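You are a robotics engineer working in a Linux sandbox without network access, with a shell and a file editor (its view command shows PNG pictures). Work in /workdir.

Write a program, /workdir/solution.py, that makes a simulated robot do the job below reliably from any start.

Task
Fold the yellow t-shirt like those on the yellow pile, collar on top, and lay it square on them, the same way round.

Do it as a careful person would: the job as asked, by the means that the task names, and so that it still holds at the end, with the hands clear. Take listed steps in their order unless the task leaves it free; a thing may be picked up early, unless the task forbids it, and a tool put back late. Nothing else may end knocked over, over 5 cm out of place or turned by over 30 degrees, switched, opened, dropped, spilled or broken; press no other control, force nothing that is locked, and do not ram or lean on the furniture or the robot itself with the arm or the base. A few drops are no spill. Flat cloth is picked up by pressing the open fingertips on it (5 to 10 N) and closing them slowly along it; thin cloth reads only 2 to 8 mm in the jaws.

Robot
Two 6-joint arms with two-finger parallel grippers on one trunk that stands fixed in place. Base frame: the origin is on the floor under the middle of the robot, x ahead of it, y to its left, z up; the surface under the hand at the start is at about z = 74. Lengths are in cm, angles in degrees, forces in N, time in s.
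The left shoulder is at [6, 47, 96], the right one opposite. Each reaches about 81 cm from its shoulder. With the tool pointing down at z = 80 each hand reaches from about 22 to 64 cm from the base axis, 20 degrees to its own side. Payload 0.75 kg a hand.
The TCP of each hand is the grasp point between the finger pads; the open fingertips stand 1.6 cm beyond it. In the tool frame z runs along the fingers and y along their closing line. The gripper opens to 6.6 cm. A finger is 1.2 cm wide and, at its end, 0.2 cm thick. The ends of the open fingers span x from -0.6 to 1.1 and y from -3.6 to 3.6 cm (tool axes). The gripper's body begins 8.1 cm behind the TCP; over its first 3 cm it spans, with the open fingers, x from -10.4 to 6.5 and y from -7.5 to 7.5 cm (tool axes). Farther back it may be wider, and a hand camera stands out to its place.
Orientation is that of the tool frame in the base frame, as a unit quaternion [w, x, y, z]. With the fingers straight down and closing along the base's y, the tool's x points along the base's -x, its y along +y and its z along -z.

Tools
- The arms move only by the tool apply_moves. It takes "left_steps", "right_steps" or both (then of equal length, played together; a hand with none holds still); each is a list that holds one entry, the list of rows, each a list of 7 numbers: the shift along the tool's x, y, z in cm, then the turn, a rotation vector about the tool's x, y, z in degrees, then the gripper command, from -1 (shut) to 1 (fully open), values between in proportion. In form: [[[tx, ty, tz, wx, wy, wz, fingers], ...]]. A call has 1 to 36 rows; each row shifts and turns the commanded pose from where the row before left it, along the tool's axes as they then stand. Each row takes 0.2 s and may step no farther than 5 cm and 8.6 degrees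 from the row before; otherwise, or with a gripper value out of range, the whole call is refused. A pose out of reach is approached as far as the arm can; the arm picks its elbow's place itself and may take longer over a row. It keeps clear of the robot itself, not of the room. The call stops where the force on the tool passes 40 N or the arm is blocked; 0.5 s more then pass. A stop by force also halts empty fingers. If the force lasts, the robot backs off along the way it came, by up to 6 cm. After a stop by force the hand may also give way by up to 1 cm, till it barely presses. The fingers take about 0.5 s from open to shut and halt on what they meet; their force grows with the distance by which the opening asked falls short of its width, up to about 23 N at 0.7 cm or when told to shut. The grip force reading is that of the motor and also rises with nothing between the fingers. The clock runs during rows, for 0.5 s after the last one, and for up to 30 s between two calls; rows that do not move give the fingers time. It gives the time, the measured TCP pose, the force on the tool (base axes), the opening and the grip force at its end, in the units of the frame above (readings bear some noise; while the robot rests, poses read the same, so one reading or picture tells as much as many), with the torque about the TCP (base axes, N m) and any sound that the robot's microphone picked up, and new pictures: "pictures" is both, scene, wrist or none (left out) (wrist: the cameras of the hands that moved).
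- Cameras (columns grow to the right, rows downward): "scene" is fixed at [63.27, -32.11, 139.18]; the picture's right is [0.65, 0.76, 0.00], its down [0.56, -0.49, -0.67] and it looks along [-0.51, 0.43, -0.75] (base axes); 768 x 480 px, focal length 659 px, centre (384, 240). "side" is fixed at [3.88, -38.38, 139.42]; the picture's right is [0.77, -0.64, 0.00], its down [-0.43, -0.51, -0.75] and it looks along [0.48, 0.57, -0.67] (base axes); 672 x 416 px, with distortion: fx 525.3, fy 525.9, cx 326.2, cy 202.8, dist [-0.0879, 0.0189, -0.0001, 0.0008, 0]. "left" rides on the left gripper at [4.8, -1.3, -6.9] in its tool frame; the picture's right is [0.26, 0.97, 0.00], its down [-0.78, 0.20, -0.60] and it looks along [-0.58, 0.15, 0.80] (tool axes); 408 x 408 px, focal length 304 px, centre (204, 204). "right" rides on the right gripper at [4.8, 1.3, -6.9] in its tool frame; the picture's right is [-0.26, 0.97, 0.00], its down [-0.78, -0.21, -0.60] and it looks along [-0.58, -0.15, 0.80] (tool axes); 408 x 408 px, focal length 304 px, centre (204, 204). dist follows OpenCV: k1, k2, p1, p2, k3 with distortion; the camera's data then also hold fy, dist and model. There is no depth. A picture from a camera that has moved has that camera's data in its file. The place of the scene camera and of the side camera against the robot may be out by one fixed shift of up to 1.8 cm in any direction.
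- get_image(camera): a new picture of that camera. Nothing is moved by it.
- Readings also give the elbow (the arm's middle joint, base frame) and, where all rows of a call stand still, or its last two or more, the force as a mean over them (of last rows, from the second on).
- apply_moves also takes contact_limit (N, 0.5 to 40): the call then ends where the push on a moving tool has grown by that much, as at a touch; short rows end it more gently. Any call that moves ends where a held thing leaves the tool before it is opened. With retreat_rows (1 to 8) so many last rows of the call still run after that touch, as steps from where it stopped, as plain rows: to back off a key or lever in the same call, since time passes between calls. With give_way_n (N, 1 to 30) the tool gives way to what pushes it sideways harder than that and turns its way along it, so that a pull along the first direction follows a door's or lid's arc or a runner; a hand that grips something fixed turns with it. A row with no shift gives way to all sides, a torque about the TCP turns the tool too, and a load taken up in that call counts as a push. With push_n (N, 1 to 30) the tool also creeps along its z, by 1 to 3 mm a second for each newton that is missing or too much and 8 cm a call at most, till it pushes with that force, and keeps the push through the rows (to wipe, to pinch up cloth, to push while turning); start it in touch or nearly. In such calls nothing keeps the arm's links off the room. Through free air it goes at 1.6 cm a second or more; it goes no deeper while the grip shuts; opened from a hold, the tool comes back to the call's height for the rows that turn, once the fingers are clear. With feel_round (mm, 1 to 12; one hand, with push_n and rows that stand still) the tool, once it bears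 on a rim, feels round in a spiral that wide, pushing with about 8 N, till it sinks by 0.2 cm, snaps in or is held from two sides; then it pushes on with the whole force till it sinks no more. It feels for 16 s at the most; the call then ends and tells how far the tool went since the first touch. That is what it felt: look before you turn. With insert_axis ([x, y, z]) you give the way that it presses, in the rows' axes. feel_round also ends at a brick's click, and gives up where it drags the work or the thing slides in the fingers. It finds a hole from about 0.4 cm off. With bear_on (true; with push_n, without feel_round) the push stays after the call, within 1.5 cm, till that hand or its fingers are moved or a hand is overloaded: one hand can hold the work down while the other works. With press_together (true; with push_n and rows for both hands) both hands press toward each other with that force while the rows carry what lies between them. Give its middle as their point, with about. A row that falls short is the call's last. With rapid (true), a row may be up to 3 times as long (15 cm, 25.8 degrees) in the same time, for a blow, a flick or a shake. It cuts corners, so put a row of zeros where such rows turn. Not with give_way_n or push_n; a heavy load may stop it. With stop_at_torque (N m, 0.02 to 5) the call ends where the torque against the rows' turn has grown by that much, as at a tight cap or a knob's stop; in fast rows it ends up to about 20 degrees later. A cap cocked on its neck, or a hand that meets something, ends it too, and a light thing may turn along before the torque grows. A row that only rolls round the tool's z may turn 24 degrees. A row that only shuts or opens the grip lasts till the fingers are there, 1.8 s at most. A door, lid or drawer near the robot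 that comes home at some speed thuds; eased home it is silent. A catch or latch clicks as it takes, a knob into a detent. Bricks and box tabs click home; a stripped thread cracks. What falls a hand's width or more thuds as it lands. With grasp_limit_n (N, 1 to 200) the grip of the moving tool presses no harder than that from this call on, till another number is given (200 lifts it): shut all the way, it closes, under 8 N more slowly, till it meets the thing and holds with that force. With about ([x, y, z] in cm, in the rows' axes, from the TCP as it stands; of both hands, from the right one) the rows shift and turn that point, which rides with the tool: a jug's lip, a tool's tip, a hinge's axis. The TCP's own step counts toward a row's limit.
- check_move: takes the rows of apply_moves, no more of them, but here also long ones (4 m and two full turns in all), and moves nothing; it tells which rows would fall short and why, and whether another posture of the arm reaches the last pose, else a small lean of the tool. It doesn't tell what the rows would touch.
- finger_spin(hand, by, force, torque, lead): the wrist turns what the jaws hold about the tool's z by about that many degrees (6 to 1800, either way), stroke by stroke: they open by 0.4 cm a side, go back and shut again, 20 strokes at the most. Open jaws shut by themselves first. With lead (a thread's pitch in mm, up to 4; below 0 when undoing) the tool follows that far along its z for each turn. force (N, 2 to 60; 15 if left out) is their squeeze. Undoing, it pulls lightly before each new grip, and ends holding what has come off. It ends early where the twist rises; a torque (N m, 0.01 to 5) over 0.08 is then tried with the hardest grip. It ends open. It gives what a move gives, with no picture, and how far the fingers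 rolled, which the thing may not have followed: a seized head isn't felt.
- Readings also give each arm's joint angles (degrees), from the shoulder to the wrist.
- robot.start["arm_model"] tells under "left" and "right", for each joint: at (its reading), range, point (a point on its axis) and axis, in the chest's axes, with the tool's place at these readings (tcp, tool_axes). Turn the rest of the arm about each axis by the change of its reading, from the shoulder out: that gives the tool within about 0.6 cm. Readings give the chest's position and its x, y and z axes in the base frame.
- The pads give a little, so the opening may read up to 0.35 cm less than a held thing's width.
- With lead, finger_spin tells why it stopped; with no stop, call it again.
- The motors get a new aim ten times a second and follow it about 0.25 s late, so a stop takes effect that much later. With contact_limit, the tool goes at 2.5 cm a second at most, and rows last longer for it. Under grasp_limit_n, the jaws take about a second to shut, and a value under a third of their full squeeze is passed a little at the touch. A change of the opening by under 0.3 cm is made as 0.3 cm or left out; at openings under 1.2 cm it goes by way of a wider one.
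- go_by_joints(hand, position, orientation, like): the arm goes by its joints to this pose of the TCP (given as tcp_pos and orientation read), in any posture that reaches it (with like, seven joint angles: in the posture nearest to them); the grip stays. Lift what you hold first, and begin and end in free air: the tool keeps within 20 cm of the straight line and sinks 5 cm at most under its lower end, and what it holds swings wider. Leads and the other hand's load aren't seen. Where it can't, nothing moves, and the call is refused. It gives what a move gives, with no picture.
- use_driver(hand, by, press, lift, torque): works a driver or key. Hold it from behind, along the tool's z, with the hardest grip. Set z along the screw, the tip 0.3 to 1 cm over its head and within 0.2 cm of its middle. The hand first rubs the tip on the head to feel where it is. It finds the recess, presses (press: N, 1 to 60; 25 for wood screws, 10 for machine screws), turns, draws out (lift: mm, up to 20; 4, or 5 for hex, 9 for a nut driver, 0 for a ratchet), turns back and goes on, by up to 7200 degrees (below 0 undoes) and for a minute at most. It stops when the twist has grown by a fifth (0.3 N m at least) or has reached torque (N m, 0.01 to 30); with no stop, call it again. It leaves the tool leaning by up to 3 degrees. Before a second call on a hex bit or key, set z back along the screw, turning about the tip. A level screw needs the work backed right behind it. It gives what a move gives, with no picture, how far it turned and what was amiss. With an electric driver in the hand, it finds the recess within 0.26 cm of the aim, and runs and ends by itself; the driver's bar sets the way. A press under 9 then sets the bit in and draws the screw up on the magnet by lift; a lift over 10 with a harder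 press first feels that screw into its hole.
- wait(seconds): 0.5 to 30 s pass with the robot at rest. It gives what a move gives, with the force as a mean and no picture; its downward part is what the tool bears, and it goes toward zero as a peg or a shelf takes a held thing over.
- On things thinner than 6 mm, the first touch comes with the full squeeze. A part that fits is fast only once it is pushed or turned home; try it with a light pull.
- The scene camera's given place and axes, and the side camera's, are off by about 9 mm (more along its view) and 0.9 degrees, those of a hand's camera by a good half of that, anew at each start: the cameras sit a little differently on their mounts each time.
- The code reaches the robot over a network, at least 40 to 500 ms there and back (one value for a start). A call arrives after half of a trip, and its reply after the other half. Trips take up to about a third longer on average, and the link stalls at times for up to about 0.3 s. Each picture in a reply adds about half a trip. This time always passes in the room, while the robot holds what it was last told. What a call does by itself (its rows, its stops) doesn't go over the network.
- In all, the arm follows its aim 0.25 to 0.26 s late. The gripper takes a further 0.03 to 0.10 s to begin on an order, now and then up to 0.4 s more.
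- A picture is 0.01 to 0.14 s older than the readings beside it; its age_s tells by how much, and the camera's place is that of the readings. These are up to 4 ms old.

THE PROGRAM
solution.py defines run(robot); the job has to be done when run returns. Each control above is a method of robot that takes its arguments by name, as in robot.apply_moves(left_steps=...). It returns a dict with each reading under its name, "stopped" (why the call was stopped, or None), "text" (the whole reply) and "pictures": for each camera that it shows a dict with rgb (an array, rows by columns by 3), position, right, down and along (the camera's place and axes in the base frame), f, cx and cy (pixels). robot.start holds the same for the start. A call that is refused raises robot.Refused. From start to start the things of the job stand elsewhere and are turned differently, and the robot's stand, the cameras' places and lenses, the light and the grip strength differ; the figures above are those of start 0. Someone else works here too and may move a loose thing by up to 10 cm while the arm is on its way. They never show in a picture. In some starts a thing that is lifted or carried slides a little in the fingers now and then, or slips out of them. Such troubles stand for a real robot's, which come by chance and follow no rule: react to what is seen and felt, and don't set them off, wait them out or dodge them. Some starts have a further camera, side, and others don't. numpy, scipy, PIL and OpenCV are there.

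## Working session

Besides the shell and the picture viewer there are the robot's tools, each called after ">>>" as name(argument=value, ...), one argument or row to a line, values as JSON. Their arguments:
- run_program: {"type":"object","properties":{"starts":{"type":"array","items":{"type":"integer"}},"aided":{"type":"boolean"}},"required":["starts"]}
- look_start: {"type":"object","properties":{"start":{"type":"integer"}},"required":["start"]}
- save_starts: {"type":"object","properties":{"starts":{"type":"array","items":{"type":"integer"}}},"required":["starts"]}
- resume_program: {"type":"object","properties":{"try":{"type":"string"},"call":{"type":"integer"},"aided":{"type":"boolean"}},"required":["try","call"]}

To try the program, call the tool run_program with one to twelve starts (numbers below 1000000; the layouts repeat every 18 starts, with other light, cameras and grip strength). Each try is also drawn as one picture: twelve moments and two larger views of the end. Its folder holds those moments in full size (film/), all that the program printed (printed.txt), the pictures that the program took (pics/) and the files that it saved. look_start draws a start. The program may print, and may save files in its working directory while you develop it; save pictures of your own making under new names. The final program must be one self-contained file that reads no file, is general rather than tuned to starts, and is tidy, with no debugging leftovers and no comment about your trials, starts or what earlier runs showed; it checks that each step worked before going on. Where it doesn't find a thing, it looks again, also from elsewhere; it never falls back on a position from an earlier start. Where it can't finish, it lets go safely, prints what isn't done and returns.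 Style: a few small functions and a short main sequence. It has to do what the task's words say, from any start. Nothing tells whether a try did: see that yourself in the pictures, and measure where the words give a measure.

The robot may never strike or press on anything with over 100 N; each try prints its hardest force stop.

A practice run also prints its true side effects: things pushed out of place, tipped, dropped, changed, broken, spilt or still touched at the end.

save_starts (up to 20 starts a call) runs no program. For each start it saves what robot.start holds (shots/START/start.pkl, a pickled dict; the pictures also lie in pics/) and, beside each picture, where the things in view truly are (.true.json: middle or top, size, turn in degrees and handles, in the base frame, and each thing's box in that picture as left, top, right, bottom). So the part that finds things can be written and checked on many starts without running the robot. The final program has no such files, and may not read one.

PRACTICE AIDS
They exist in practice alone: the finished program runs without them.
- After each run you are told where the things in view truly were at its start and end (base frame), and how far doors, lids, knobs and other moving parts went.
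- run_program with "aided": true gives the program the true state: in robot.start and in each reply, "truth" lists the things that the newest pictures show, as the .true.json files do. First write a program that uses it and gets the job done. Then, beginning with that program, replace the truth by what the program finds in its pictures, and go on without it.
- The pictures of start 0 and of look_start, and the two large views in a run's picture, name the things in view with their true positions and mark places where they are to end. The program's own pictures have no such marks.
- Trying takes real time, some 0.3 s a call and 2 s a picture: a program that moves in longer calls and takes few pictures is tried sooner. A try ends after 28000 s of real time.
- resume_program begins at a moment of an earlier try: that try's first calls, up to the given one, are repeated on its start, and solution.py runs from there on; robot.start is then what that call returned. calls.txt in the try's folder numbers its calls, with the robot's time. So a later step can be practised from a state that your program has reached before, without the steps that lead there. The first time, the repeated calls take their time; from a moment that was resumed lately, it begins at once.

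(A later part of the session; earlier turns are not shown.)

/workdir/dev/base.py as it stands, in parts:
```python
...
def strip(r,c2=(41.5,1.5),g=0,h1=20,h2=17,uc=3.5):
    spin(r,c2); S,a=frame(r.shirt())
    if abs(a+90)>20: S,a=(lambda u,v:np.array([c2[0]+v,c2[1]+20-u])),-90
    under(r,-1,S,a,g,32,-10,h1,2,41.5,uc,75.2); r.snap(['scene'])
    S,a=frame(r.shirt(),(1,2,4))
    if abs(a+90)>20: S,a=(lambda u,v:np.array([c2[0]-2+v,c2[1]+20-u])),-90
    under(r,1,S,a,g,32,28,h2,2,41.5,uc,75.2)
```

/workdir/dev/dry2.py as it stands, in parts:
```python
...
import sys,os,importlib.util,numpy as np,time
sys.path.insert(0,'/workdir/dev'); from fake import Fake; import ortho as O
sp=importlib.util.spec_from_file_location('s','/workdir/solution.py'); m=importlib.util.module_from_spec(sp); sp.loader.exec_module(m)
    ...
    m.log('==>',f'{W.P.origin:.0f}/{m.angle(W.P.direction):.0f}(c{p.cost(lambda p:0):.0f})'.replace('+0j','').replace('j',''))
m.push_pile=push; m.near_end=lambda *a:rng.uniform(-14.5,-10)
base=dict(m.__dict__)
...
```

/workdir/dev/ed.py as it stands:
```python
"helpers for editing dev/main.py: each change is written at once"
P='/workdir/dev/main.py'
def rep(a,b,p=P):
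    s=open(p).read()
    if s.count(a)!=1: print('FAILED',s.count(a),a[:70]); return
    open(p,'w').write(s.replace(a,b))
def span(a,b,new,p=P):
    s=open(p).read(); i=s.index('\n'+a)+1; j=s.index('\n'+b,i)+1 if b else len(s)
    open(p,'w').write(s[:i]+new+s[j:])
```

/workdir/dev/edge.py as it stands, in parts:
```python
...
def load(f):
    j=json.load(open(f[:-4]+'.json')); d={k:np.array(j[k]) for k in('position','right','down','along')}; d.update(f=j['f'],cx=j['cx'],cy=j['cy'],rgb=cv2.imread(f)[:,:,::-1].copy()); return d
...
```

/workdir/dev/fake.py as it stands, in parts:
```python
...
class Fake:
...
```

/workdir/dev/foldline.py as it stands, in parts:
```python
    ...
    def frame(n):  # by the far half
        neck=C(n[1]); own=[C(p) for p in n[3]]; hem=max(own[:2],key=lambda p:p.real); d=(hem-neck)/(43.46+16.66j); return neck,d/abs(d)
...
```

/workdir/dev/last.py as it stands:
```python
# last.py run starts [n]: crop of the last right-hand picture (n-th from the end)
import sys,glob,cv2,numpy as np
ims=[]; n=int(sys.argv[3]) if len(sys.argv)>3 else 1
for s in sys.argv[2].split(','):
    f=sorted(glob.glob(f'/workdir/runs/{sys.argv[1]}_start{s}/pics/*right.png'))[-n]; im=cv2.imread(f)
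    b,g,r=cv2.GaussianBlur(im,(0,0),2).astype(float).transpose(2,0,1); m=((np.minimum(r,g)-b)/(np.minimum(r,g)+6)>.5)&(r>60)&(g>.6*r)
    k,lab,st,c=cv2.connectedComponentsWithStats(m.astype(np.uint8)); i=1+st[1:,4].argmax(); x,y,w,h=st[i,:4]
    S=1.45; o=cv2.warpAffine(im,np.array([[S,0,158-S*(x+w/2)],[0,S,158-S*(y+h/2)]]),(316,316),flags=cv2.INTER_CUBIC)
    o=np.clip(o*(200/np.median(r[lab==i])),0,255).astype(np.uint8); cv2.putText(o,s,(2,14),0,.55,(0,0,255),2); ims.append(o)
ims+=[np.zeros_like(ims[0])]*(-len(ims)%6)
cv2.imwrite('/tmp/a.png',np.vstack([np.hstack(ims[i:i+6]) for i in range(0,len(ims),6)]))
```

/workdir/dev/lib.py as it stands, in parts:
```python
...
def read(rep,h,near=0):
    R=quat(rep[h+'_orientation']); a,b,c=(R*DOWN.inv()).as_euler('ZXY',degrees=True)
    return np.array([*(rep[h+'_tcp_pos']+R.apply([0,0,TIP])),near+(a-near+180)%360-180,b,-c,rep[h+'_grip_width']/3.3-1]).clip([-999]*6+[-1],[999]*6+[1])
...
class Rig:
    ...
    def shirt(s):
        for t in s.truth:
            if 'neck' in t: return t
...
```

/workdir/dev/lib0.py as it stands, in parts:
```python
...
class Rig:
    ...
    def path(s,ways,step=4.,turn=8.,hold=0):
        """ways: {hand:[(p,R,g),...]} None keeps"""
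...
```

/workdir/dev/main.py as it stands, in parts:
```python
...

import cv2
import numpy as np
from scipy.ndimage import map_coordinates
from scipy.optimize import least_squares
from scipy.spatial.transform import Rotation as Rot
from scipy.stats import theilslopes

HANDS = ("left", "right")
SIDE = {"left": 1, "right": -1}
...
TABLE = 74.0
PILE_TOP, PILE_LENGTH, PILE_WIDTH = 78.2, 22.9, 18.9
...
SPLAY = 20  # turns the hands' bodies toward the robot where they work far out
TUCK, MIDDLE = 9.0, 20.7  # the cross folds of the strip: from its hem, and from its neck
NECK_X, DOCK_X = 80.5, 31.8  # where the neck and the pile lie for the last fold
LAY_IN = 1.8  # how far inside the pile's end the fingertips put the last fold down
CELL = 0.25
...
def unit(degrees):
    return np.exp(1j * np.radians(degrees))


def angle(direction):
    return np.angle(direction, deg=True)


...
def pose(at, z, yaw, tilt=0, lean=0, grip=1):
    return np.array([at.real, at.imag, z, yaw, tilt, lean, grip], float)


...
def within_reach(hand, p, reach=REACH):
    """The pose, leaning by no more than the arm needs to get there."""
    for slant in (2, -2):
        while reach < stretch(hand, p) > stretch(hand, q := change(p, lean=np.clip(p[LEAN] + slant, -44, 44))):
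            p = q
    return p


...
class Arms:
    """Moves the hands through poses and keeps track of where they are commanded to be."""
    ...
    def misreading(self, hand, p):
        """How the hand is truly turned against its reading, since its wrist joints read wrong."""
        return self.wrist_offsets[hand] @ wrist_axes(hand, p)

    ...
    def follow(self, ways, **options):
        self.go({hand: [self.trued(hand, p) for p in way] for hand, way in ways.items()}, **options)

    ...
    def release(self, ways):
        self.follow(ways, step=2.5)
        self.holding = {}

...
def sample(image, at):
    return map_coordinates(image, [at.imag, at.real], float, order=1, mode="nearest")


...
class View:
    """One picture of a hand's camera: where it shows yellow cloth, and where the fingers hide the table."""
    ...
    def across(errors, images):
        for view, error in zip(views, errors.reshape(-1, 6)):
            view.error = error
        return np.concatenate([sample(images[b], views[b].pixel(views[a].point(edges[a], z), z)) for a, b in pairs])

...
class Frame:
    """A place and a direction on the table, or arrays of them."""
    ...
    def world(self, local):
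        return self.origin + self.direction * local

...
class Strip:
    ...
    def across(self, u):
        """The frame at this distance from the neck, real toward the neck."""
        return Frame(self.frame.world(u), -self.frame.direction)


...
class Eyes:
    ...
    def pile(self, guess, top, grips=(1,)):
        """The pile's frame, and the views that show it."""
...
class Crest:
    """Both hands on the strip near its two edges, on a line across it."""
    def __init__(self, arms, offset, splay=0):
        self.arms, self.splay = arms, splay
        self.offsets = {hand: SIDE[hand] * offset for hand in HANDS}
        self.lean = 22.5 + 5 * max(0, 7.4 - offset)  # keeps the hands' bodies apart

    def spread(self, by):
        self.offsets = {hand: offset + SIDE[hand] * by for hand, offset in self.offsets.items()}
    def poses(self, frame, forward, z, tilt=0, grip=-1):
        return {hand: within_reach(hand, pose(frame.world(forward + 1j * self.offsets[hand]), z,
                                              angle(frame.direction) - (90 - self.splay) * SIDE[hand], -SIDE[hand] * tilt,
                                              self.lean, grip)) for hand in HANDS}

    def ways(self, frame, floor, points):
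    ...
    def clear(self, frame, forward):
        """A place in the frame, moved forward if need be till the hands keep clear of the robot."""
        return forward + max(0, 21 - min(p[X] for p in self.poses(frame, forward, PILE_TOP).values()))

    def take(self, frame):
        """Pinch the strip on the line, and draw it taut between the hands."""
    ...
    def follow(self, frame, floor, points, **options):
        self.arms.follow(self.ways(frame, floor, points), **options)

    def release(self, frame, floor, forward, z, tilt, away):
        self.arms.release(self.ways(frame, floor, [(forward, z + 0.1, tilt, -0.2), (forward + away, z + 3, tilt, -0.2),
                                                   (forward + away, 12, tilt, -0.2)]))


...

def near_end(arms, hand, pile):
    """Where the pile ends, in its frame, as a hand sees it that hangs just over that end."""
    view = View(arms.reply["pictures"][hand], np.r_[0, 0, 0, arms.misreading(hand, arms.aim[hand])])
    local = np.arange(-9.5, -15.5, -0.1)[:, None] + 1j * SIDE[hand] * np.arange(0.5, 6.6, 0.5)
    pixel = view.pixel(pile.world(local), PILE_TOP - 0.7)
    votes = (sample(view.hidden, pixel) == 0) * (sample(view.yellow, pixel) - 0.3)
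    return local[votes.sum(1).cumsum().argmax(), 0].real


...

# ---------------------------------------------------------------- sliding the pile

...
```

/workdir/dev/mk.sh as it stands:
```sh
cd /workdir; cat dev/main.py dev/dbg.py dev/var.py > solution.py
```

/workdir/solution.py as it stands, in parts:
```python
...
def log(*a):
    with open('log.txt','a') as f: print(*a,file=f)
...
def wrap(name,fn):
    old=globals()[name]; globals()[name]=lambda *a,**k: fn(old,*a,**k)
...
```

>>> run_program(
  starts=[137,151,158,160,161,162,163,164,165,166,167,168],
  aided=true,
)

```text
start 137: the program ran to its end; ended at 487 s after 186 calls; force stops 0; side effects: none; picture: runs/039_start137/film.png
truly, at the start (base frame, cm): yellow t-shirt middle [46.7, -8.0, 74.2], its own corners (two of the hem, then the upper outer ends) [[70.7, -23.4, 74.2], [68.9, 9.8, 74.2], [33.9, 16.6, 74.3], [36.5, -33.8, 74.3]], the middle of its top edge [26.4, -9.1, 74.2], 100% lying open; letter cube middle [31.1, 27.8, 75.6], turned -86.0 degrees; round bead middle [35.5, 30.2, 75.7], turned -74.0 degrees; letter cube middle [31.1, 32.6, 75.6], turned -90.0 degrees; beadable pen middle [45.8, 35.0, 83.0], turned -90.0 degrees; end ball middle [35.5, 35.0, 75.7], turned -90.0 degrees; pin board middle [33.3, 35.0, 74.7], turned -90.0 degrees; letter cube middle [31.1, 37.4, 75.6], turned -94.0 degrees; round bead middle [35.5, 39.8, 75.7], turned -82.0 degrees; folded yellow t-shirt middle [58.3, -47.7, 77.1], turned -89.0 degrees; letter cube middle [31.1, 42.2, 75.6], turned -98.0 degrees; folded yellow t-shirt middle [58.2, -48.5, 75.0], turned -91.0 degrees
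truly, at the end (base frame, cm): yellow t-shirt middle [55.8, -49.0, 79.4], its own corners (two of the hem, then the upper outer ends) [[64.6, -44.8, 78.9], [58.4, -53.8, 79.9], [61.5, -44.3, 79.5], [61.4, -52.5, 79.5]], the middle of its top edge [67.1, -47.0, 78.3], 29% lying open; letter cube middle [31.1, 27.8, 75.6], turned -86.0 degrees; letter cube middle [31.1, 32.6, 75.6], turned -90.0 degrees; round bead middle [35.5, 30.2, 75.7], turned -74.0 degrees; beadable pen middle [45.8, 35.0, 83.0], turned -90.0 degrees; end ball middle [35.5, 35.0, 75.7], turned -90.0 degrees; letter cube middle [31.1, 37.4, 75.6], turned -94.0 degrees; pin board middle [33.3, 35.0, 74.7], turned -90.0 degrees; round bead middle [35.5, 39.8, 75.7], turned -82.0 degrees

start 151: the program ran to its end; ended at 314 s after 134 calls; force stops 0; side effects: none; picture: runs/039_start151/film.png
truly, at the start (base frame, cm): yellow t-shirt middle [41.7, 2.0, 74.2], its own corners (two of the hem, then the upper outer ends) [[65.7, -13.5, 74.2], [63.9, 19.8, 74.2], [28.9, 26.6, 74.3], [31.5, -23.8, 74.3]], the middle of its top edge [21.4, 0.9, 74.2], 100% lying open; letter cube middle [26.1, 37.8, 75.6], turned -86.0 degrees; round bead middle [30.5, 40.2, 75.7], turned -74.0 degrees; folded yellow t-shirt middle [46.0, -45.0, 77.1], turned -71.0 degrees; letter cube middle [26.1, 42.6, 75.6], turned -90.0 degrees
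truly, at the end (base frame, cm): yellow t-shirt middle [45.3, -46.2, 79.3], its own corners (two of the hem, then the upper outer ends) [[49.5, -39.7, 79.3], [52.6, -49.1, 79.6], [49.3, -40.3, 80.0], [52.6, -47.1, 79.1]], the middle of its top edge [56.8, -41.9, 78.1], 31% lying open; folded yellow t-shirt middle [46.0, -47.3, 77.1], turned -75.0 degrees; letter cube middle [26.1, 37.8, 75.6], turned -86.0 degrees; round bead middle [30.5, 40.2, 75.7], turned -74.0 degrees; folded yellow t-shirt middle [45.5, -44.0, 75.0], turned -74.0 degrees; beadable pen middle [40.8, 45.0, 83.0], turned -90.0 degrees
A move was cut short: stopped in row 1 (left hand): the force on the tool changed by as much as was asked; the commanded pose now lies on the row's line, as far along as the tool got

start 158: the program ran to its end; ended at 334 s after 128 calls; force stops 0; side effects: none; picture: runs/039_start158/film.png
truly, at the start (base frame, cm): yellow t-shirt middle [41.7, 2.0, 74.2], its own corners (two of the hem, then the upper outer ends) [[65.7, -13.4, 74.2], [63.9, 19.8, 74.2], [28.9, 26.6, 74.3], [31.5, -23.8, 74.3]], the middle of its top edge [21.4, 0.9, 74.2], 100% lying open; folded yellow t-shirt middle [37.1, -38.7, 77.1], turned -88.0 degrees; folded yellow t-shirt middle [37.0, -39.5, 75.0], turned -91.0 degrees; letter cube middle [26.1, 37.8, 75.6], turned -86.0 degrees; round bead middle [30.5, 40.2, 75.7], turned -74.0 degrees; beadable pen middle [40.8, 45.0, 83.0], turned -90.0 degrees; letter cube middle [26.1, 42.6, 75.6], turned -90.0 degrees; end ball middle [30.5, 45.0, 75.7], turned -90.0 degrees; pin board middle [28.3, 45.0, 74.7], turned -90.0 degrees; letter cube middle [26.1, 47.4, 75.6], turned -94.0 degrees
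truly, at the end (base frame, cm): yellow t-shirt middle [36.2, -38.7, 79.4], its own corners (two of the hem, then the upper outer ends) [[45.0, -34.1, 79.1], [44.1, -39.7, 79.1], [40.4, -35.6, 79.4], [39.1, -38.1, 80.0]], the middle of its top edge [47.5, -38.9, 78.3], 27% lying open; folded yellow t-shirt middle [38.3, -39.6, 77.1], turned -89.0 degrees; folded yellow t-shirt middle [38.4, -38.4, 75.0], turned -91.0 degrees; letter cube middle [26.1, 37.8, 75.6], turned -86.0 degrees; round bead middle [30.5, 40.2, 75.7], turned -74.0 degrees; beadable pen middle [40.8, 45.0, 83.0], turned -90.0 degrees

start 160: the program ran to its end; ended at 406 s after 141 calls; force stops 0; side effects: none; picture: runs/039_start160/film.png
truly, at the start (base frame, cm): yellow t-shirt middle [41.7, -3.0, 74.2], its own corners (two of the hem, then the upper outer ends) [[65.7, -18.5, 74.2], [63.9, 14.8, 74.2], [28.9, 21.6, 74.3], [31.5, -28.8, 74.3]], the middle of its top edge [21.4, -4.1, 74.2], 100% lying open; beadable pen middle [40.8, 40.0, 83.0], turned -90.0 degrees; round bead middle [30.5, 35.2, 75.7], turned -74.0 degrees; letter cube middle [26.1, 32.8, 75.6], turned -86.0 degrees; letter cube middle [26.1, 37.6, 75.6], turned -90.0 degrees; end ball middle [30.5, 40.0, 75.7], turned -90.0 degrees; pin board middle [28.3, 40.0, 74.7], turned -90.0 degrees; letter cube middle [26.1, 42.4, 75.6], turned -94.0 degrees; round bead middle [30.5, 44.8, 75.7], turned -82.0 degrees; folded yellow t-shirt middle [39.0, -47.8, 77.1], turned -103.0 degrees; folded yellow t-shirt middle [38.6, -48.8, 75.0], turned -106.0 degrees; letter cube middle [26.1, 47.2, 75.6], turned -98.0 degrees; leaflet middle [74.2, 36.5, 87.3], turned -90.0 degrees
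truly, at the end (base frame, cm): yellow t-shirt middle [37.4, -47.7, 79.3], its own corners (two of the hem, then the upper outer ends) [[45.9, -42.1, 79.0], [39.2, -51.2, 79.5], [42.8, -43.8, 79.3], [42.3, -53.6, 79.9]], the middle of its top edge [48.7, -52.6, 78.3], 30% lying open; folded yellow t-shirt middle [40.1, -48.3, 77.1], turned -105.0 degrees; letter cube middle [26.1, 32.8, 75.6], turned -86.0 degrees; beadable pen middle [40.8, 40.0, 83.0], turned -90.0 degrees; round bead middle [30.5, 35.2, 75.7], turned -74.0 degrees; folded yellow t-shirt middle [39.9, -47.5, 75.0], turned -108.0 degrees; letter cube middle [26.1, 37.6, 75.6], turned -90.0 degrees; end ball middle [30.5, 40.0, 75.7], turned -90.0 degrees

start 161: the program ran to its end; ended at 389 s after 149 calls; force stops 0; side effects: none; picture: runs/039_start161/film.png
truly, at the start (base frame, cm): yellow t-shirt middle [41.7, -3.0, 74.2], its own corners (two of the hem, then the upper outer ends) [[65.7, -18.5, 74.2], [63.9, 14.8, 74.2], [28.9, 21.6, 74.3], [31.5, -28.8, 74.3]], the middle of its top edge [21.4, -4.1, 74.2], 100% lying open; folded yellow t-shirt middle [36.3, -45.0, 77.1], turned -118.0 degrees; folded yellow t-shirt middle [35.6, -45.2, 75.0], turned -120.0 degrees; letter cube middle [26.1, 32.8, 75.6], turned -86.0 degrees; round bead middle [30.5, 35.2, 75.7], turned -74.0 degrees; letter cube middle [26.1, 37.6, 75.6], turned -90.0 degrees; beadable pen middle [40.8, 40.0, 83.0], turned -90.0 degrees; end ball middle [30.5, 40.0, 75.7], turned -90.0 degrees; pin board middle [28.3, 40.0, 74.7], turned -90.0 degrees
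truly, at the end (base frame, cm): yellow t-shirt middle [34.2, -45.5, 79.4], its own corners (two of the hem, then the upper outer ends) [[43.6, -45.1, 78.7], [41.3, -50.3, 79.2], [40.3, -44.3, 79.9], [37.9, -40.5, 81.2]], the middle of its top edge [44.1, -51.6, 78.3], 29% lying open; folded yellow t-shirt middle [35.6, -47.1, 77.1], turned -115.0 degrees; letter cube middle [26.1, 32.8, 75.6], turned -86.0 degrees; beadable pen middle [40.8, 40.0, 83.0], turned -90.0 degrees; round bead middle [30.5, 35.2, 75.7], turned -74.0 degrees; folded yellow t-shirt middle [36.2, -45.3, 75.0], turned -116.0 degrees; letter cube middle [26.1, 37.6, 75.6], turned -90.0 degrees; end ball middle [30.5, 40.0, 75.7], turned -90.0 degrees; letter cube middle [26.1, 42.4, 75.6], turned -94.0 degrees; pin board middle [28.3, 40.0, 74.7], turned -90.0 degrees

start 162: the program ran to its end; ended at 406 s after 170 calls; force stops 0; side effects: none; picture: runs/039_start162/film.png
truly, at the start (base frame, cm): yellow t-shirt middle [42.2, -7.2, 74.2], its own corners (two of the hem, then the upper outer ends) [[66.1, -22.8, 74.2], [64.6, 10.5, 74.2], [29.6, 17.5, 74.3], [31.9, -33.0, 74.3]], the middle of its top edge [21.9, -8.1, 74.2], 100% lying open; letter cube middle [26.1, 32.8, 75.6], turned -86.0 degrees; round bead middle [30.5, 35.2, 75.7], turned -74.0 degrees; folded yellow t-shirt middle [37.3, -45.5, 77.1], turned -57.0 degrees; beadable pen middle [40.8, 40.0, 83.0], turned -90.0 degrees; letter cube middle [26.1, 37.6, 75.6], turned -90.0 degrees; folded yellow t-shirt middle [37.5, -46.6, 75.0], turned -59.0 degrees; end ball middle [30.5, 40.0, 75.7], turned -90.0 degrees; pin board middle [28.3, 40.0, 74.7], turned -90.0 degrees; letter cube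 middle [26.1, 42.4, 75.6], turned -94.0 degrees; round bead middle [30.5, 44.8, 75.7], turned -82.0 degrees
truly, at the end (base frame, cm): yellow t-shirt middle [36.1, -46.5, 79.5], its own corners (two of the hem, then the upper outer ends) [[44.6, -40.7, 79.6], [43.9, -47.2, 79.6], [37.6, -40.6, 79.5], [38.0, -47.0, 80.1]], the middle of its top edge [45.7, -41.4, 79.5], 26% lying open; folded yellow t-shirt middle [36.8, -46.3, 77.1], turned -63.0 degrees; letter cube middle [26.1, 32.8, 75.6], turned -86.0 degrees; beadable pen middle [40.8, 40.0, 83.0], turned -90.0 degrees; round bead middle [30.5, 35.2, 75.7], turned -74.0 degrees; folded yellow t-shirt middle [37.3, -46.2, 75.0], turned -64.0 degrees; letter cube middle [26.1, 37.6, 75.6], turned -90.0 degrees; end ball middle [30.5, 40.0, 75.7], turned -90.0 degrees; letter cube middle [26.1, 42.4, 75.6], turned -94.0 degrees; pin board middle [28.3, 40.0, 74.7], turned -90.0 degrees

start 163: the program ran to its end; ended at 395 s after 151 calls; force stops 0; side effects: none; picture: runs/039_start163/film.png
truly, at the start (base frame, cm): yellow t-shirt middle [41.7, 2.0, 74.2], its own corners (two of the hem, then the upper outer ends) [[65.7, -13.5, 74.2], [63.9, 19.8, 74.2], [28.9, 26.6, 74.3], [31.5, -23.8, 74.3]], the middle of its top edge [21.4, 0.9, 74.2], 100% lying open; folded yellow t-shirt middle [42.4, -41.2, 77.1], turned -121.0 degrees; folded yellow t-shirt middle [41.7, -41.4, 75.0], turned -124.0 degrees; letter cube middle [26.1, 37.8, 75.6], turned -86.0 degrees; round bead middle [30.5, 40.2, 75.7], turned -74.0 degrees; letter cube middle [26.1, 42.6, 75.6], turned -90.0 degrees
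truly, at the end (base frame, cm): yellow t-shirt middle [41.2, -39.7, 79.4], its own corners (two of the hem, then the upper outer ends) [[36.8, -31.6, 80.0], [44.0, -43.8, 80.1], [47.4, -39.5, 78.7], [48.0, -44.3, 78.3]], the middle of its top edge [51.8, -46.9, 78.0], 31% lying open; folded yellow t-shirt middle [41.9, -40.1, 77.1], turned -116.0 degrees; letter cube middle [26.1, 37.8, 75.6], turned -86.0 degrees; round bead middle [30.5, 40.2, 75.7], turned -74.0 degrees; folded yellow t-shirt middle [41.8, -40.4, 75.0], turned -113.0 degrees; beadable pen middle [40.8, 45.0, 83.0], turned -90.0 degrees

start 164: the program ran to its end; ended at 352 s after 136 calls; force stops 0; side effects: none; picture: runs/039_start164/film.png
truly, at the start (base frame, cm): yellow t-shirt middle [41.7, 2.0, 74.2], its own corners (two of the hem, then the upper outer ends) [[65.7, -13.4, 74.2], [63.9, 19.8, 74.2], [28.9, 26.6, 74.3], [31.5, -23.8, 74.3]], the middle of its top edge [21.4, 0.9, 74.2], 100% lying open; letter cube middle [26.1, 37.8, 75.6], turned -86.0 degrees; round bead middle [30.5, 40.2, 75.7], turned -74.0 degrees; folded yellow t-shirt middle [34.1, -44.0, 77.1], turned -75.0 degrees; letter cube middle [26.1, 42.6, 75.6], turned -90.0 degrees
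truly, at the end (base frame, cm): yellow t-shirt middle [33.8, -44.2, 79.6], its own corners (two of the hem, then the upper outer ends) [[39.9, -35.1, 79.0], [38.4, -45.0, 80.3], [36.5, -38.4, 79.4], [41.3, -46.8, 80.1]], the middle of its top edge [44.5, -42.6, 78.3], 28% lying open; folded yellow t-shirt middle [35.8, -44.8, 77.1], turned -75.0 degrees; folded yellow t-shirt middle [35.3, -43.3, 75.0], turned -78.0 degrees; letter cube middle [26.1, 37.8, 75.6], turned -86.0 degrees; round bead middle [30.5, 40.2, 75.7], turned -74.0 degrees; beadable pen middle [40.8, 45.0, 83.0], turned -90.0 degrees; letter cube middle [26.1, 42.6, 75.6], turned -90.0 degrees

start 165: the program ran to its end; ended at 354 s after 145 calls; force stops 0; side effects: none; picture: runs/039_start165/film.png
truly, at the start (base frame, cm): yellow t-shirt middle [41.7, -3.0, 74.2], its own corners (two of the hem, then the upper outer ends) [[65.7, -18.4, 74.2], [63.9, 14.8, 74.2], [28.9, 21.6, 74.3], [31.5, -28.8, 74.3]], the middle of its top edge [21.4, -4.1, 74.2], 100% lying open; letter cube middle [26.1, 32.8, 75.6], turned -86.0 degrees; round bead middle [30.5, 35.2, 75.7], turned -74.0 degrees; letter cube middle [26.1, 37.6, 75.6], turned -90.0 degrees; beadable pen middle [40.8, 40.0, 83.0], turned -90.0 degrees; folded yellow t-shirt middle [44.6, -45.0, 77.1], turned -113.0 degrees; end ball middle [30.5, 40.0, 75.7], turned -90.0 degrees; pin board middle [28.3, 40.0, 74.7], turned -90.0 degrees; folded yellow t-shirt middle [44.0, -45.3, 75.0], turned -115.0 degrees; letter cube middle [26.1, 42.4, 75.6], turned -94.0 degrees
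truly, at the end (base frame, cm): yellow t-shirt middle [41.6, -44.5, 79.4], its own corners (two of the hem, then the upper outer ends) [[48.7, -43.1, 78.9], [46.0, -48.1, 79.1], [48.4, -41.7, 79.6], [45.6, -50.4, 78.8]], the middle of its top edge [54.0, -47.9, 78.3], 29% lying open; letter cube middle [26.1, 32.8, 75.6], turned -86.0 degrees; beadable pen middle [40.8, 40.0, 83.0], turned -90.0 degrees; round bead middle [30.5, 35.2, 75.7], turned -74.0 degrees; folded yellow t-shirt middle [43.3, -44.3, 77.1], turned -105.0 degrees; letter cube middle [26.1, 37.6, 75.6], turned -90.0 degrees; end ball middle [30.5, 40.0, 75.7], turned -90.0 degrees; letter cube middle [26.1, 42.4, 75.6], turned -94.0 degrees; pin board middle [28.3, 40.0, 74.7], turned -90.0 degrees; folded yellow t-shirt middle [43.4, -44.2, 75.0], turned -106.0 degrees

start 166: the program ran to its end; ended at 418 s after 171 calls; force stops 0; side effects: none; picture: runs/039_start166/film.png
truly, at the start (base frame, cm): yellow t-shirt middle [46.7, -8.0, 74.2], its own corners (two of the hem, then the upper outer ends) [[70.7, -23.5, 74.2], [68.9, 9.8, 74.2], [33.9, 16.6, 74.3], [36.5, -33.8, 74.3]], the middle of its top edge [26.4, -9.1, 74.2], 100% lying open; letter cube middle [31.1, 27.8, 75.6], turned -86.0 degrees; round bead middle [35.5, 30.2, 75.7], turned -74.0 degrees; letter cube middle [31.1, 32.6, 75.6], turned -90.0 degrees; beadable pen middle [45.8, 35.0, 83.0], turned -90.0 degrees; end ball middle [35.5, 35.0, 75.7], turned -90.0 degrees; pin board middle [33.3, 35.0, 74.7], turned -90.0 degrees; letter cube middle [31.1, 37.4, 75.6], turned -94.0 degrees; round bead middle [35.5, 39.8, 75.7], turned -82.0 degrees
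truly, at the end (base frame, cm): yellow t-shirt middle [54.8, -50.9, 79.4], its own corners (two of the hem, then the upper outer ends) [[64.1, -47.1, 79.1], [56.9, -56.1, 79.7], [61.7, -49.0, 79.2], [57.4, -57.5, 79.6]], the middle of its top edge [66.4, -54.9, 78.3], 30% lying open; letter cube middle [31.1, 27.8, 75.6], turned -86.0 degrees; round bead middle [35.5, 30.2, 75.7], turned -74.0 degrees; letter cube middle [31.1, 32.6, 75.6], turned -90.0 degrees; beadable pen middle [45.8, 35.0, 83.0], turned -90.0 degrees; end ball middle [35.5, 35.0, 75.7], turned -90.0 degrees; letter cube middle [31.1, 37.4, 75.6], turned -94.0 degrees; pin board middle [33.3, 35.0, 74.7], turned -90.0 degrees; round bead middle [35.5, 39.8, 75.7], turned -82.0 degrees

start 167: the program ran to its end; ended at 388 s after 150 calls; force stops 0; side effects: none; picture: runs/039_start167/film.png
truly, at the start (base frame, cm): yellow t-shirt middle [41.7, 2.0, 74.2], its own corners (two of the hem, then the upper outer ends) [[65.7, -13.5, 74.2], [63.9, 19.8, 74.2], [28.9, 26.6, 74.3], [31.5, -23.8, 74.3]], the middle of its top edge [21.4, 0.9, 74.2], 100% lying open; letter cube middle [26.1, 37.8, 75.6], turned -86.0 degrees; round bead middle [30.5, 40.2, 75.7], turned -74.0 degrees; beadable pen middle [40.8, 45.0, 83.0], turned -90.0 degrees; letter cube middle [26.1, 42.6, 75.6], turned -90.0 degrees; end ball middle [30.5, 45.0, 75.7], turned -90.0 degrees; pin board middle [28.3, 45.0, 74.7], turned -90.0 degrees
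truly, at the end (base frame, cm): yellow t-shirt middle [36.0, -44.1, 79.3], its own corners (two of the hem, then the upper outer ends) [[44.8, -43.7, 78.8], [38.3, -50.3, 79.3], [41.9, -43.3, 79.3], [39.5, -49.5, 78.7]], the middle of its top edge [47.5, -49.0, 78.3], 30% lying open; folded yellow t-shirt middle [39.2, -42.9, 77.1], turned -115.0 degrees; letter cube middle [26.1, 37.8, 75.6], turned -86.0 degrees; folded yellow t-shirt middle [39.1, -42.3, 75.0], turned -116.0 degrees; round bead middle [30.5, 40.2, 75.7], turned -74.0 degrees; beadable pen middle [40.8, 45.0, 83.0], turned -90.0 degrees; letter cube middle [26.1, 42.6, 75.6], turned -90.0 degrees

start 168: the program ran to its end; ended at 362 s after 138 calls; force stops 0; side effects: none; picture: runs/039_start168/film.png
truly, at the start (base frame, cm): yellow t-shirt middle [41.7, 2.0, 74.2], its own corners (two of the hem, then the upper outer ends) [[65.7, -13.5, 74.2], [63.9, 19.8, 74.2], [28.9, 26.6, 74.3], [31.5, -23.8, 74.3]], the middle of its top edge [21.4, 0.9, 74.2], 100% lying open; beadable pen middle [40.8, 45.0, 83.0], turned -90.0 degrees; round bead middle [30.5, 40.2, 75.7], turned -74.0 degrees; pin board middle [28.3, 45.0, 74.7], turned -90.0 degrees; folded yellow t-shirt middle [50.4, -37.5, 77.1], turned -76.0 degrees; leaflet middle [74.2, 41.5, 87.3], turned -90.0 degrees; folded yellow t-shirt middle [50.7, -37.7, 75.0], turned -79.0 degrees
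truly, at the end (base frame, cm): yellow t-shirt middle [49.2, -36.7, 79.3], its own corners (two of the hem, then the upper outer ends) [[56.2, -27.7, 78.8], [58.7, -37.6, 79.2], [51.2, -30.9, 79.5], [51.7, -36.4, 80.1]], the middle of its top edge [58.9, -31.1, 78.3], 28% lying open
```

```bash
cd /workdir && cp dev/main.py solution.py; S=137,151,158,160,161,162,163,164,165,166,167,168; python3 dev/score2.py 039 $S | sed 's/moved [-0-9.]* //'; python3 dev/tucks.py 039 | head -13 | cut -d' ' -f2-11,14-; python3 dev/last.py 039 $S
```

```text
137 e -10.7 -12.5 0.7/0.45 neck 9.8+3.6 cor -10.1-7.4 9.2-7.1 7.8+12.3 -11.4+10.9 top 82.0 end neck 9.6+3.4 crease -11.2+0.9
151 e -10.5 -12.0 0.65/0.37 neck 11.6+2.5 cor -10.0-7.5 11.0-7.3 9.8+12.1 -10.6+10.8 top 81.3 end neck 11.8+2.4 crease -10.3+0.5
158 e -11.0 -11.9 0.61/0.7 neck 9.1+0.8 cor -12.0-7.3 8.6-7.8 8.5+9.8 -11.4+9.9 top 81.6 end neck 9.2+0.5 crease -11.7+0.7
160 e -11.2 -11.4 0.64/0.64 neck 9.6-0.9 cor -11.5-8.6 9.0-8.7 8.0+10.1 -12.8+9.1 top 81.5 end neck 9.4-1.9 crease -12.4-0.7
161 e -11.0 -11.3 0.63/0.63 neck 9.3+0.2 cor -12.2-6.4 8.3-8.5 8.4+10.4 -11.4+10.1 top 82.0 end neck 9.6-0.5 crease -11.7+0.3
162 e -10.9 -10.9 0.53/0.45 neck 10.2+0.8 cor -11.1-6.6 9.1-9.1 9.8+9.0 -9.0+9.2 top 82.1 end neck 10.2+0.3 crease -10.2+0.6
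163 e -10.2 -10.3 0.67/0.62 neck 11.3-1.0 cor -11.0-8.9 10.9-9.8 8.3+11.4 -10.5+9.7 top 82.7 end neck 11.9-1.8 crease -10.6+0.2
164 e -10.8 -11.6 0.67/0.44 neck 9.0+0.8 cor -10.7-6.9 8.2-8.0 7.5+11.6 -12.2+9.1 top 81.9 end neck 9.0-0.1 crease -11.5+0.4
165 e -11.0 -10.7 0.58/0.67 neck 11.2+0.4 cor -12.2-7.2 10.7-8.4 9.6+10.0 -11.5+8.3 top 81.6 end neck 11.3-0.7 crease -12.0-0.9
166 e -9.8 -10.5 0.65/0.35 neck 10.5+1.4 cor -11.5-7.6 9.6-7.9 9.5+10.4 -11.5+10.5 top 82.0 end neck 10.5+0.2 crease -11.7+0.2
167 e -10.9 -10.3 0.45/0.45 neck 10.3-0.7 cor -11.8-9.6 10.0-9.7 8.7+9.3 -12.1+7.8 top 81.6 end neck 10.1-2.0 crease -12.4-2.3
168 e -11.4 -11.6 0.65/0.68 neck 9.7+3.1 cor -11.2-7.6 9.7-6.7 7.9+11.8 -11.2+9.9 top 81.5 end neck 9.7+3.2 crease -11.3+0.6
start hangL hangR zL zR fw wL wR hemL hemR
162 11.0 9.4 11.0 10.1 9.4 5.0 6.4 22.1 23.9 77.4 82.4
137 10.9 9.8 10.9 11.5 9.8 5.3 4.2 22.9 23.4 77.0 82.1
151 9.5 9.5 10.5 11.7 9.8 7.1 3.9 23.9 22.5 77.0 81.3
163 10.2 8.6 10.7 10.3 9.9 5.1 5.5 23.4 24.4 76.7 82.4
164 10.3 8.6 10.5 11.1 9.6 6.7 4.1 24.4 24.1 77.0 81.9
168 10.2 8.7 10.6 10.8 9.8 6.8 6.5 24.0 24.5 77.2 81.6
161 10.1 9.0 10.3 10.4 9.8 7.5 5.1 24.6 24.4 77.0 82.0
158 10.1 8.2 10.1 10.7 9.8 7.4 6.4 24.3 25.0 77.0 81.7
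160 9.8 8.9 10.3 10.9 10.0 7.2 7.2 25.6 25.2 76.5 81.5
166 9.9 7.5 10.0 10.7 10.1 6.5 6.8 24.8 26.3 77.2 82.0
167 10.0 8.1 10.9 10.1 9.9 6.7 6.1 24.9 26.6 77.3 81.9
165 10.3 7.9 10.4 9.9 9.8 6.7 4.5 33.2 28.7 78.2 81.6
```

View /tmp/a.png

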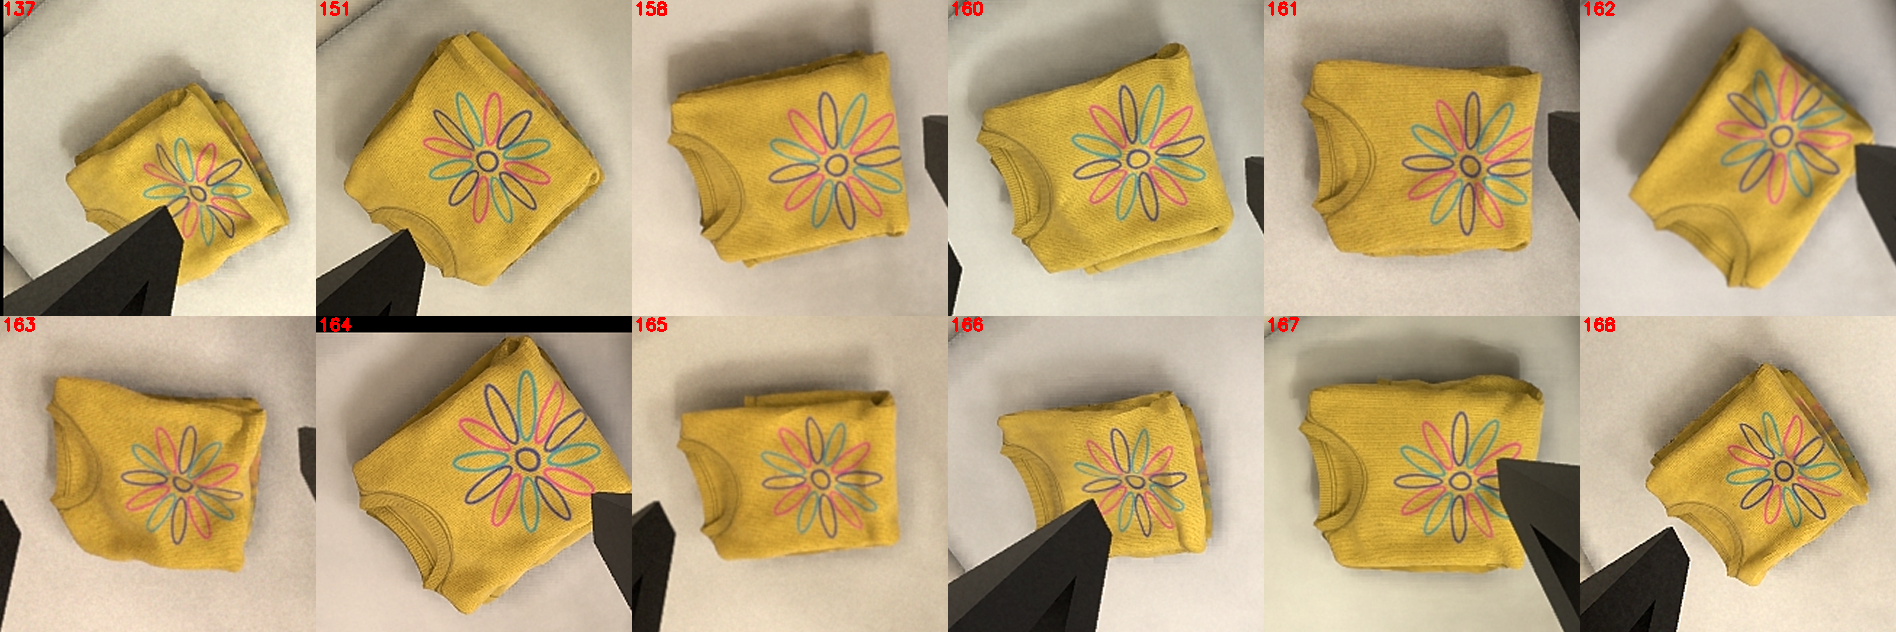

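```bash
cd /workdir && python3 - <<'EOF'
import sys,re; sys.path.insert(0,'/workdir/dev')
from ed import *
s=open('/workdir/dev/main.py').read()
a=s.index('def near_end('); b=s.index('# ---------------------------------------------------------------- sliding the pile')
rep(s[a:b],'''def sight_end(crest, aim, pile):
    """Bring the hands over the pile's near end. Gives where they see it, and how askew."""
    arms, ends = crest.arms, []
    crest.follow(aim, PILE_TOP, [(crest.clear(aim, -8), 3, 12)], step=1.4, hold=1, pictures="wrist")
    for hand in HANDS:
        view = View(arms.reply["pictures"][hand], np.r_[0, 0, 0, arms.misreading(hand, arms.aim[hand])])
        local = np.arange(-9.5, -15.5, -0.1)[:, None] + 1j * SIDE[hand] * np.arange(0.5, 6.6, 0.5)
        pixel = view.pixel(pile.world(local), PILE_TOP - 0.7)
        votes = (sample(view.hidden, pixel) == 0) * (sample(view.yellow, pixel) - 0.3)
        ends.append(local[votes.sum(1).cumsum().argmax(), 0].real)
    return np.mean(ends), np.clip((ends[0] - ends[1]) / 2, -0.6, 1)


def drag_onto(arms, strip, way, pile):
    """Take the strip by its middle, roll that over the tucked end and draw it across the pile, collar trailing.

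    The hands square themselves to the pile's end first, and look for it again before they put the fold down,
    since the drag may shift the top shirt. They aim a little to the left, as the shirt creeps when the pile is pushed.
    """
    line, crest = strip.across(MIDDLE), Crest(arms, max(5.6, strip.width / 2 - 2.4), SPLAY)
    aim = Frame(pile.world(0.65j), pile.direction * unit(-1))
    crest.follow(aim, PILE_TOP, [(-5, 12, 12)])
    _, skew = sight_end(crest, aim, pile)
    crest.follow(aim, PILE_TOP, [(-5, 12, 12)])
    crest.take(line)
    crest.follow(line, TABLE, [(way * (unit(a).real - 1), 1.5 + way * unit(a).imag, -15) for a in (12, 35, 60)], step=1.6)
    crest.skew = skew
    arms.holding = crest.poses(aim, -8, PILE_TOP + 0.9, 14)
    crest.follow(aim, PILE_TOP, [(12, 12.5, -15), (4, 12, -10), (-3, 7, 0)], step=1.6)
    end, crest.skew = sight_end(crest, aim, pile)
    end = crest.clear(aim, end + LAY_IN)
    crest.follow(aim, PILE_TOP, [(end, 2.4, 14)], step=0.8, hold=1)
    crest.release(aim, PILE_TOP, end, 2.4, 14, 0)


''')
rep('''        self.lean = 22.5 + 5 * max(0, 7.4 - offset)  # keeps the hands' bodies apart
''','''        self.lean = 22.5 + 5 * max(0, 7.4 - offset)  # keeps the hands' bodies apart
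        self.skew = 0  # how far the left hand stands ahead of the line, and the right one behind it
''')
rep('''        return {hand: within_reach(hand, pose(frame.world(forward + 1j * self.offsets[hand]), z,
                                              angle(frame.direction) - (90 - self.splay) * SIDE[hand], -SIDE[hand] * tilt,
                                              self.lean, grip)) for hand in HANDS}
''','''        return {hand: within_reach(hand, pose(frame.world(forward + side * self.skew + 1j * self.offsets[hand]), z,
                                              angle(frame.direction) - side * (90 - self.splay), -side * tilt, self.lean, grip))
                for hand, side in SIDE.items()}
''')
rep('TUCK, MIDDLE = 9.0, 20.7','TUCK, MIDDLE = 8.8, 20.5')
rep('LAY_IN = 1.8','LAY_IN = 1.9')
EOF
cat > dev/var.py <<'EOF'
VARIANTS=[{}]
def _send2(s,path,options,old=Arms.send):
    names=[f.name for f in traceback.extract_stack()]
    if 'drag_onto' in names and 'release' in names: options=dict(options,pictures='both')
    return old(s,path,options)
Arms.send=_send2
def _near(old,*a):
    e=old(*a); log('EDGE','x',f'{e[0]:.1f}/{e[1]:.2f}'); return e
wrap('sight_end',_near)
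EOF
python3 - <<'EOF'
s=open('/workdir/dev/dry2.py').read()
s=s.replace("; m.near_end=lambda *a:rng.uniform(-14.5,-10)","""
import cv2
from edge import load
_am=Fake.apply_moves
def am(s,**k):
    d=_am(s,**k); f='/workdir/runs/037_start143/pics/125_%s.png'; d['pictures']={h:load(f%h) for h in m.HANDS}; return d
Fake.apply_moves=am""")
open('/workdir/dev/dry2.py','w').write(s)
EOF
sh dev/mk.sh && python3 dev/dry2.py 0 3 6 2>&1 | cut -c1-150 | tail -20; grep -h "drag_onto\|sight\|EDGE" /tmp/log.txt | tail -24 | cut -c1-110; cp dev/main.py solution.py; cp dev/main.py dev/main_040.py; python3 -m pyflakes solution.py 2>&1 | head; awk 'length>135' solution.py | wc -l
```

```text
== 0 37.2 -45.5 33  32-17/-6(c9)  31-0/2(c6)  30-19/-1(c7)  36-46/27(c8)  5s
== 3 44.6 -45.1 -23  44-48/-17(c6)  41-33/30(c11)  32-11/8(c7)  32/1(c7)  35-15/30(c7)  45-35/22(c6)  46-45/-13(c10)  8s
== 6 50.4 -37.5 14  41-24/53(c7)  31-10/11(c8)  32-1/-1(c8)  35-16/31(c7)  45-31/41(c6)  51-37/20(c7)  7s|
240 drag_onto/_near/sight_end t=209 r [23.8 -5.8 81.4 66.3 14.4 29.1 -1. ] off [ 0. -0.  0.  0. -0.  0.] F [-0
EDGE x -10.6/-0.05
241 lay_on_pile/drag_onto t=210 l [ 23.    7.8  80.5 -75.2 -11.3  27.7  -1. ] off [ 0. -0.  0.  0.  0.  0.] F 
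241 lay_on_pile/drag_onto t=210 r [23.1 -5.8 80.8 66.2 16.3 29.1 -1. ] off [ 0. -0.  0.  0.  0.  0.] F [-0.2  
242 drag_onto/release/release t=212 l [ 23.1   7.8  90.1 -74.4 -10.6  27.4  -0.2] off [ 0. -0.  0.  0.  0.  0.
242 drag_onto/release/release t=212 r [22.9 -5.7 90.5 67.7 17.6 29.6 -0.2] off [-0. -0.  0.  0. -0.  0.] F [-0
376 lay_on_pile/drag_onto t=167 l [ 26.4   6.3  90.4 -69.5 -17.6  27.7  -1. ] off [ 0. -0.  0.  0.  0. -0.] F 
376 lay_on_pile/drag_onto t=167 r [26.4 -5.6 90.5 66.2 15.3 30.8 -1. ] off [0. 0. 0. 0. 0. 0.] F [-0.5  0.3  1
377 drag_onto/_near/sight_end t=169 l [ 23.6   6.5  81.3 -68.2 -17.   27.5  -1. ] off [ 0. -0.  0.  0.  0.  0.
377 drag_onto/_near/sight_end t=169 r [23.6 -5.7 81.4 64.5 13.9 29.9 -1. ] off [ 0.  0.  0. -0. -0.  0.] F [-0
EDGE x -10.9/-0.35
378 lay_on_pile/drag_onto t=170 l [ 26.4   6.3  90.4 -69.5 -17.6  27.7  -1. ] off [ 0. -0.  0.  0.  0. -0.] F 
378 lay_on_pile/drag_onto t=170 r [26.4 -5.6 90.5 66.2 15.3 30.8 -1. ] off [ 0.  0.  0.  0. -0.  0.] F [-0.5  
383 lay_on_pile/drag_onto t=181 l [ 51.3   6.6  85.8 -67.    9.5  28.8  -1. ] off [ 0. -0. -0.  0.  0. -0.] F 
383 lay_on_pile/drag_onto t=181 r [ 51.6  -6.3  86.1  68.1 -12.1  31.8  -1. ] off [ 0. -0.  0.  0.  0.  0.] F 
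384 lay_on_pile/drag_onto t=186 l [ 28.2   6.9  85.2 -68.4  -5.1  27.2  -1. ] off [ 0. -0.  0. -0.  0. -0.] F 
384 lay_on_pile/drag_onto t=186 r [28.7 -6.3 85.4 65.5  3.2 30.3 -1. ] off [ 0. -0.  0.  0. -0.  0.] F [-0.5  
385 drag_onto/_near/sight_end t=187 l [ 23.3   7.   81.3 -68.2 -17.   27.5  -1. ] off [ 0.  0.  0. -0.  0. -0.
385 drag_onto/_near/sight_end t=187 r [23.9 -6.2 81.4 64.5 13.8 29.9 -1. ] off [ 0. -0.  0.  0. -0.  0.] F [-0
EDGE x -10.9/-0.35
386 lay_on_pile/drag_onto t=188 l [ 22.2   7.   80.8 -68.1 -18.9  27.6  -1. ] off [ 0.  0.  0. -0.  0. -0.] F 
386 lay_on_pile/drag_onto t=188 r [22.9 -6.2 80.8 64.3 15.6 29.7 -1. ] off [ 0. -0.  0.  0. -0.  0.] F [-0.5  
387 drag_onto/release/release t=190 l [ 22.1   7.   90.4 -69.2 -19.6  27.3  -0.2] off [ 0.  0.  0. -0.  0.  0.
387 drag_onto/release/release t=190 r [22.7 -6.  90.5 66.1 17.3 30.5 -0.2] off [-0. -0.  0.  0. -0.  0.] F [-0
python3.13: No module named pyflakes
0
```

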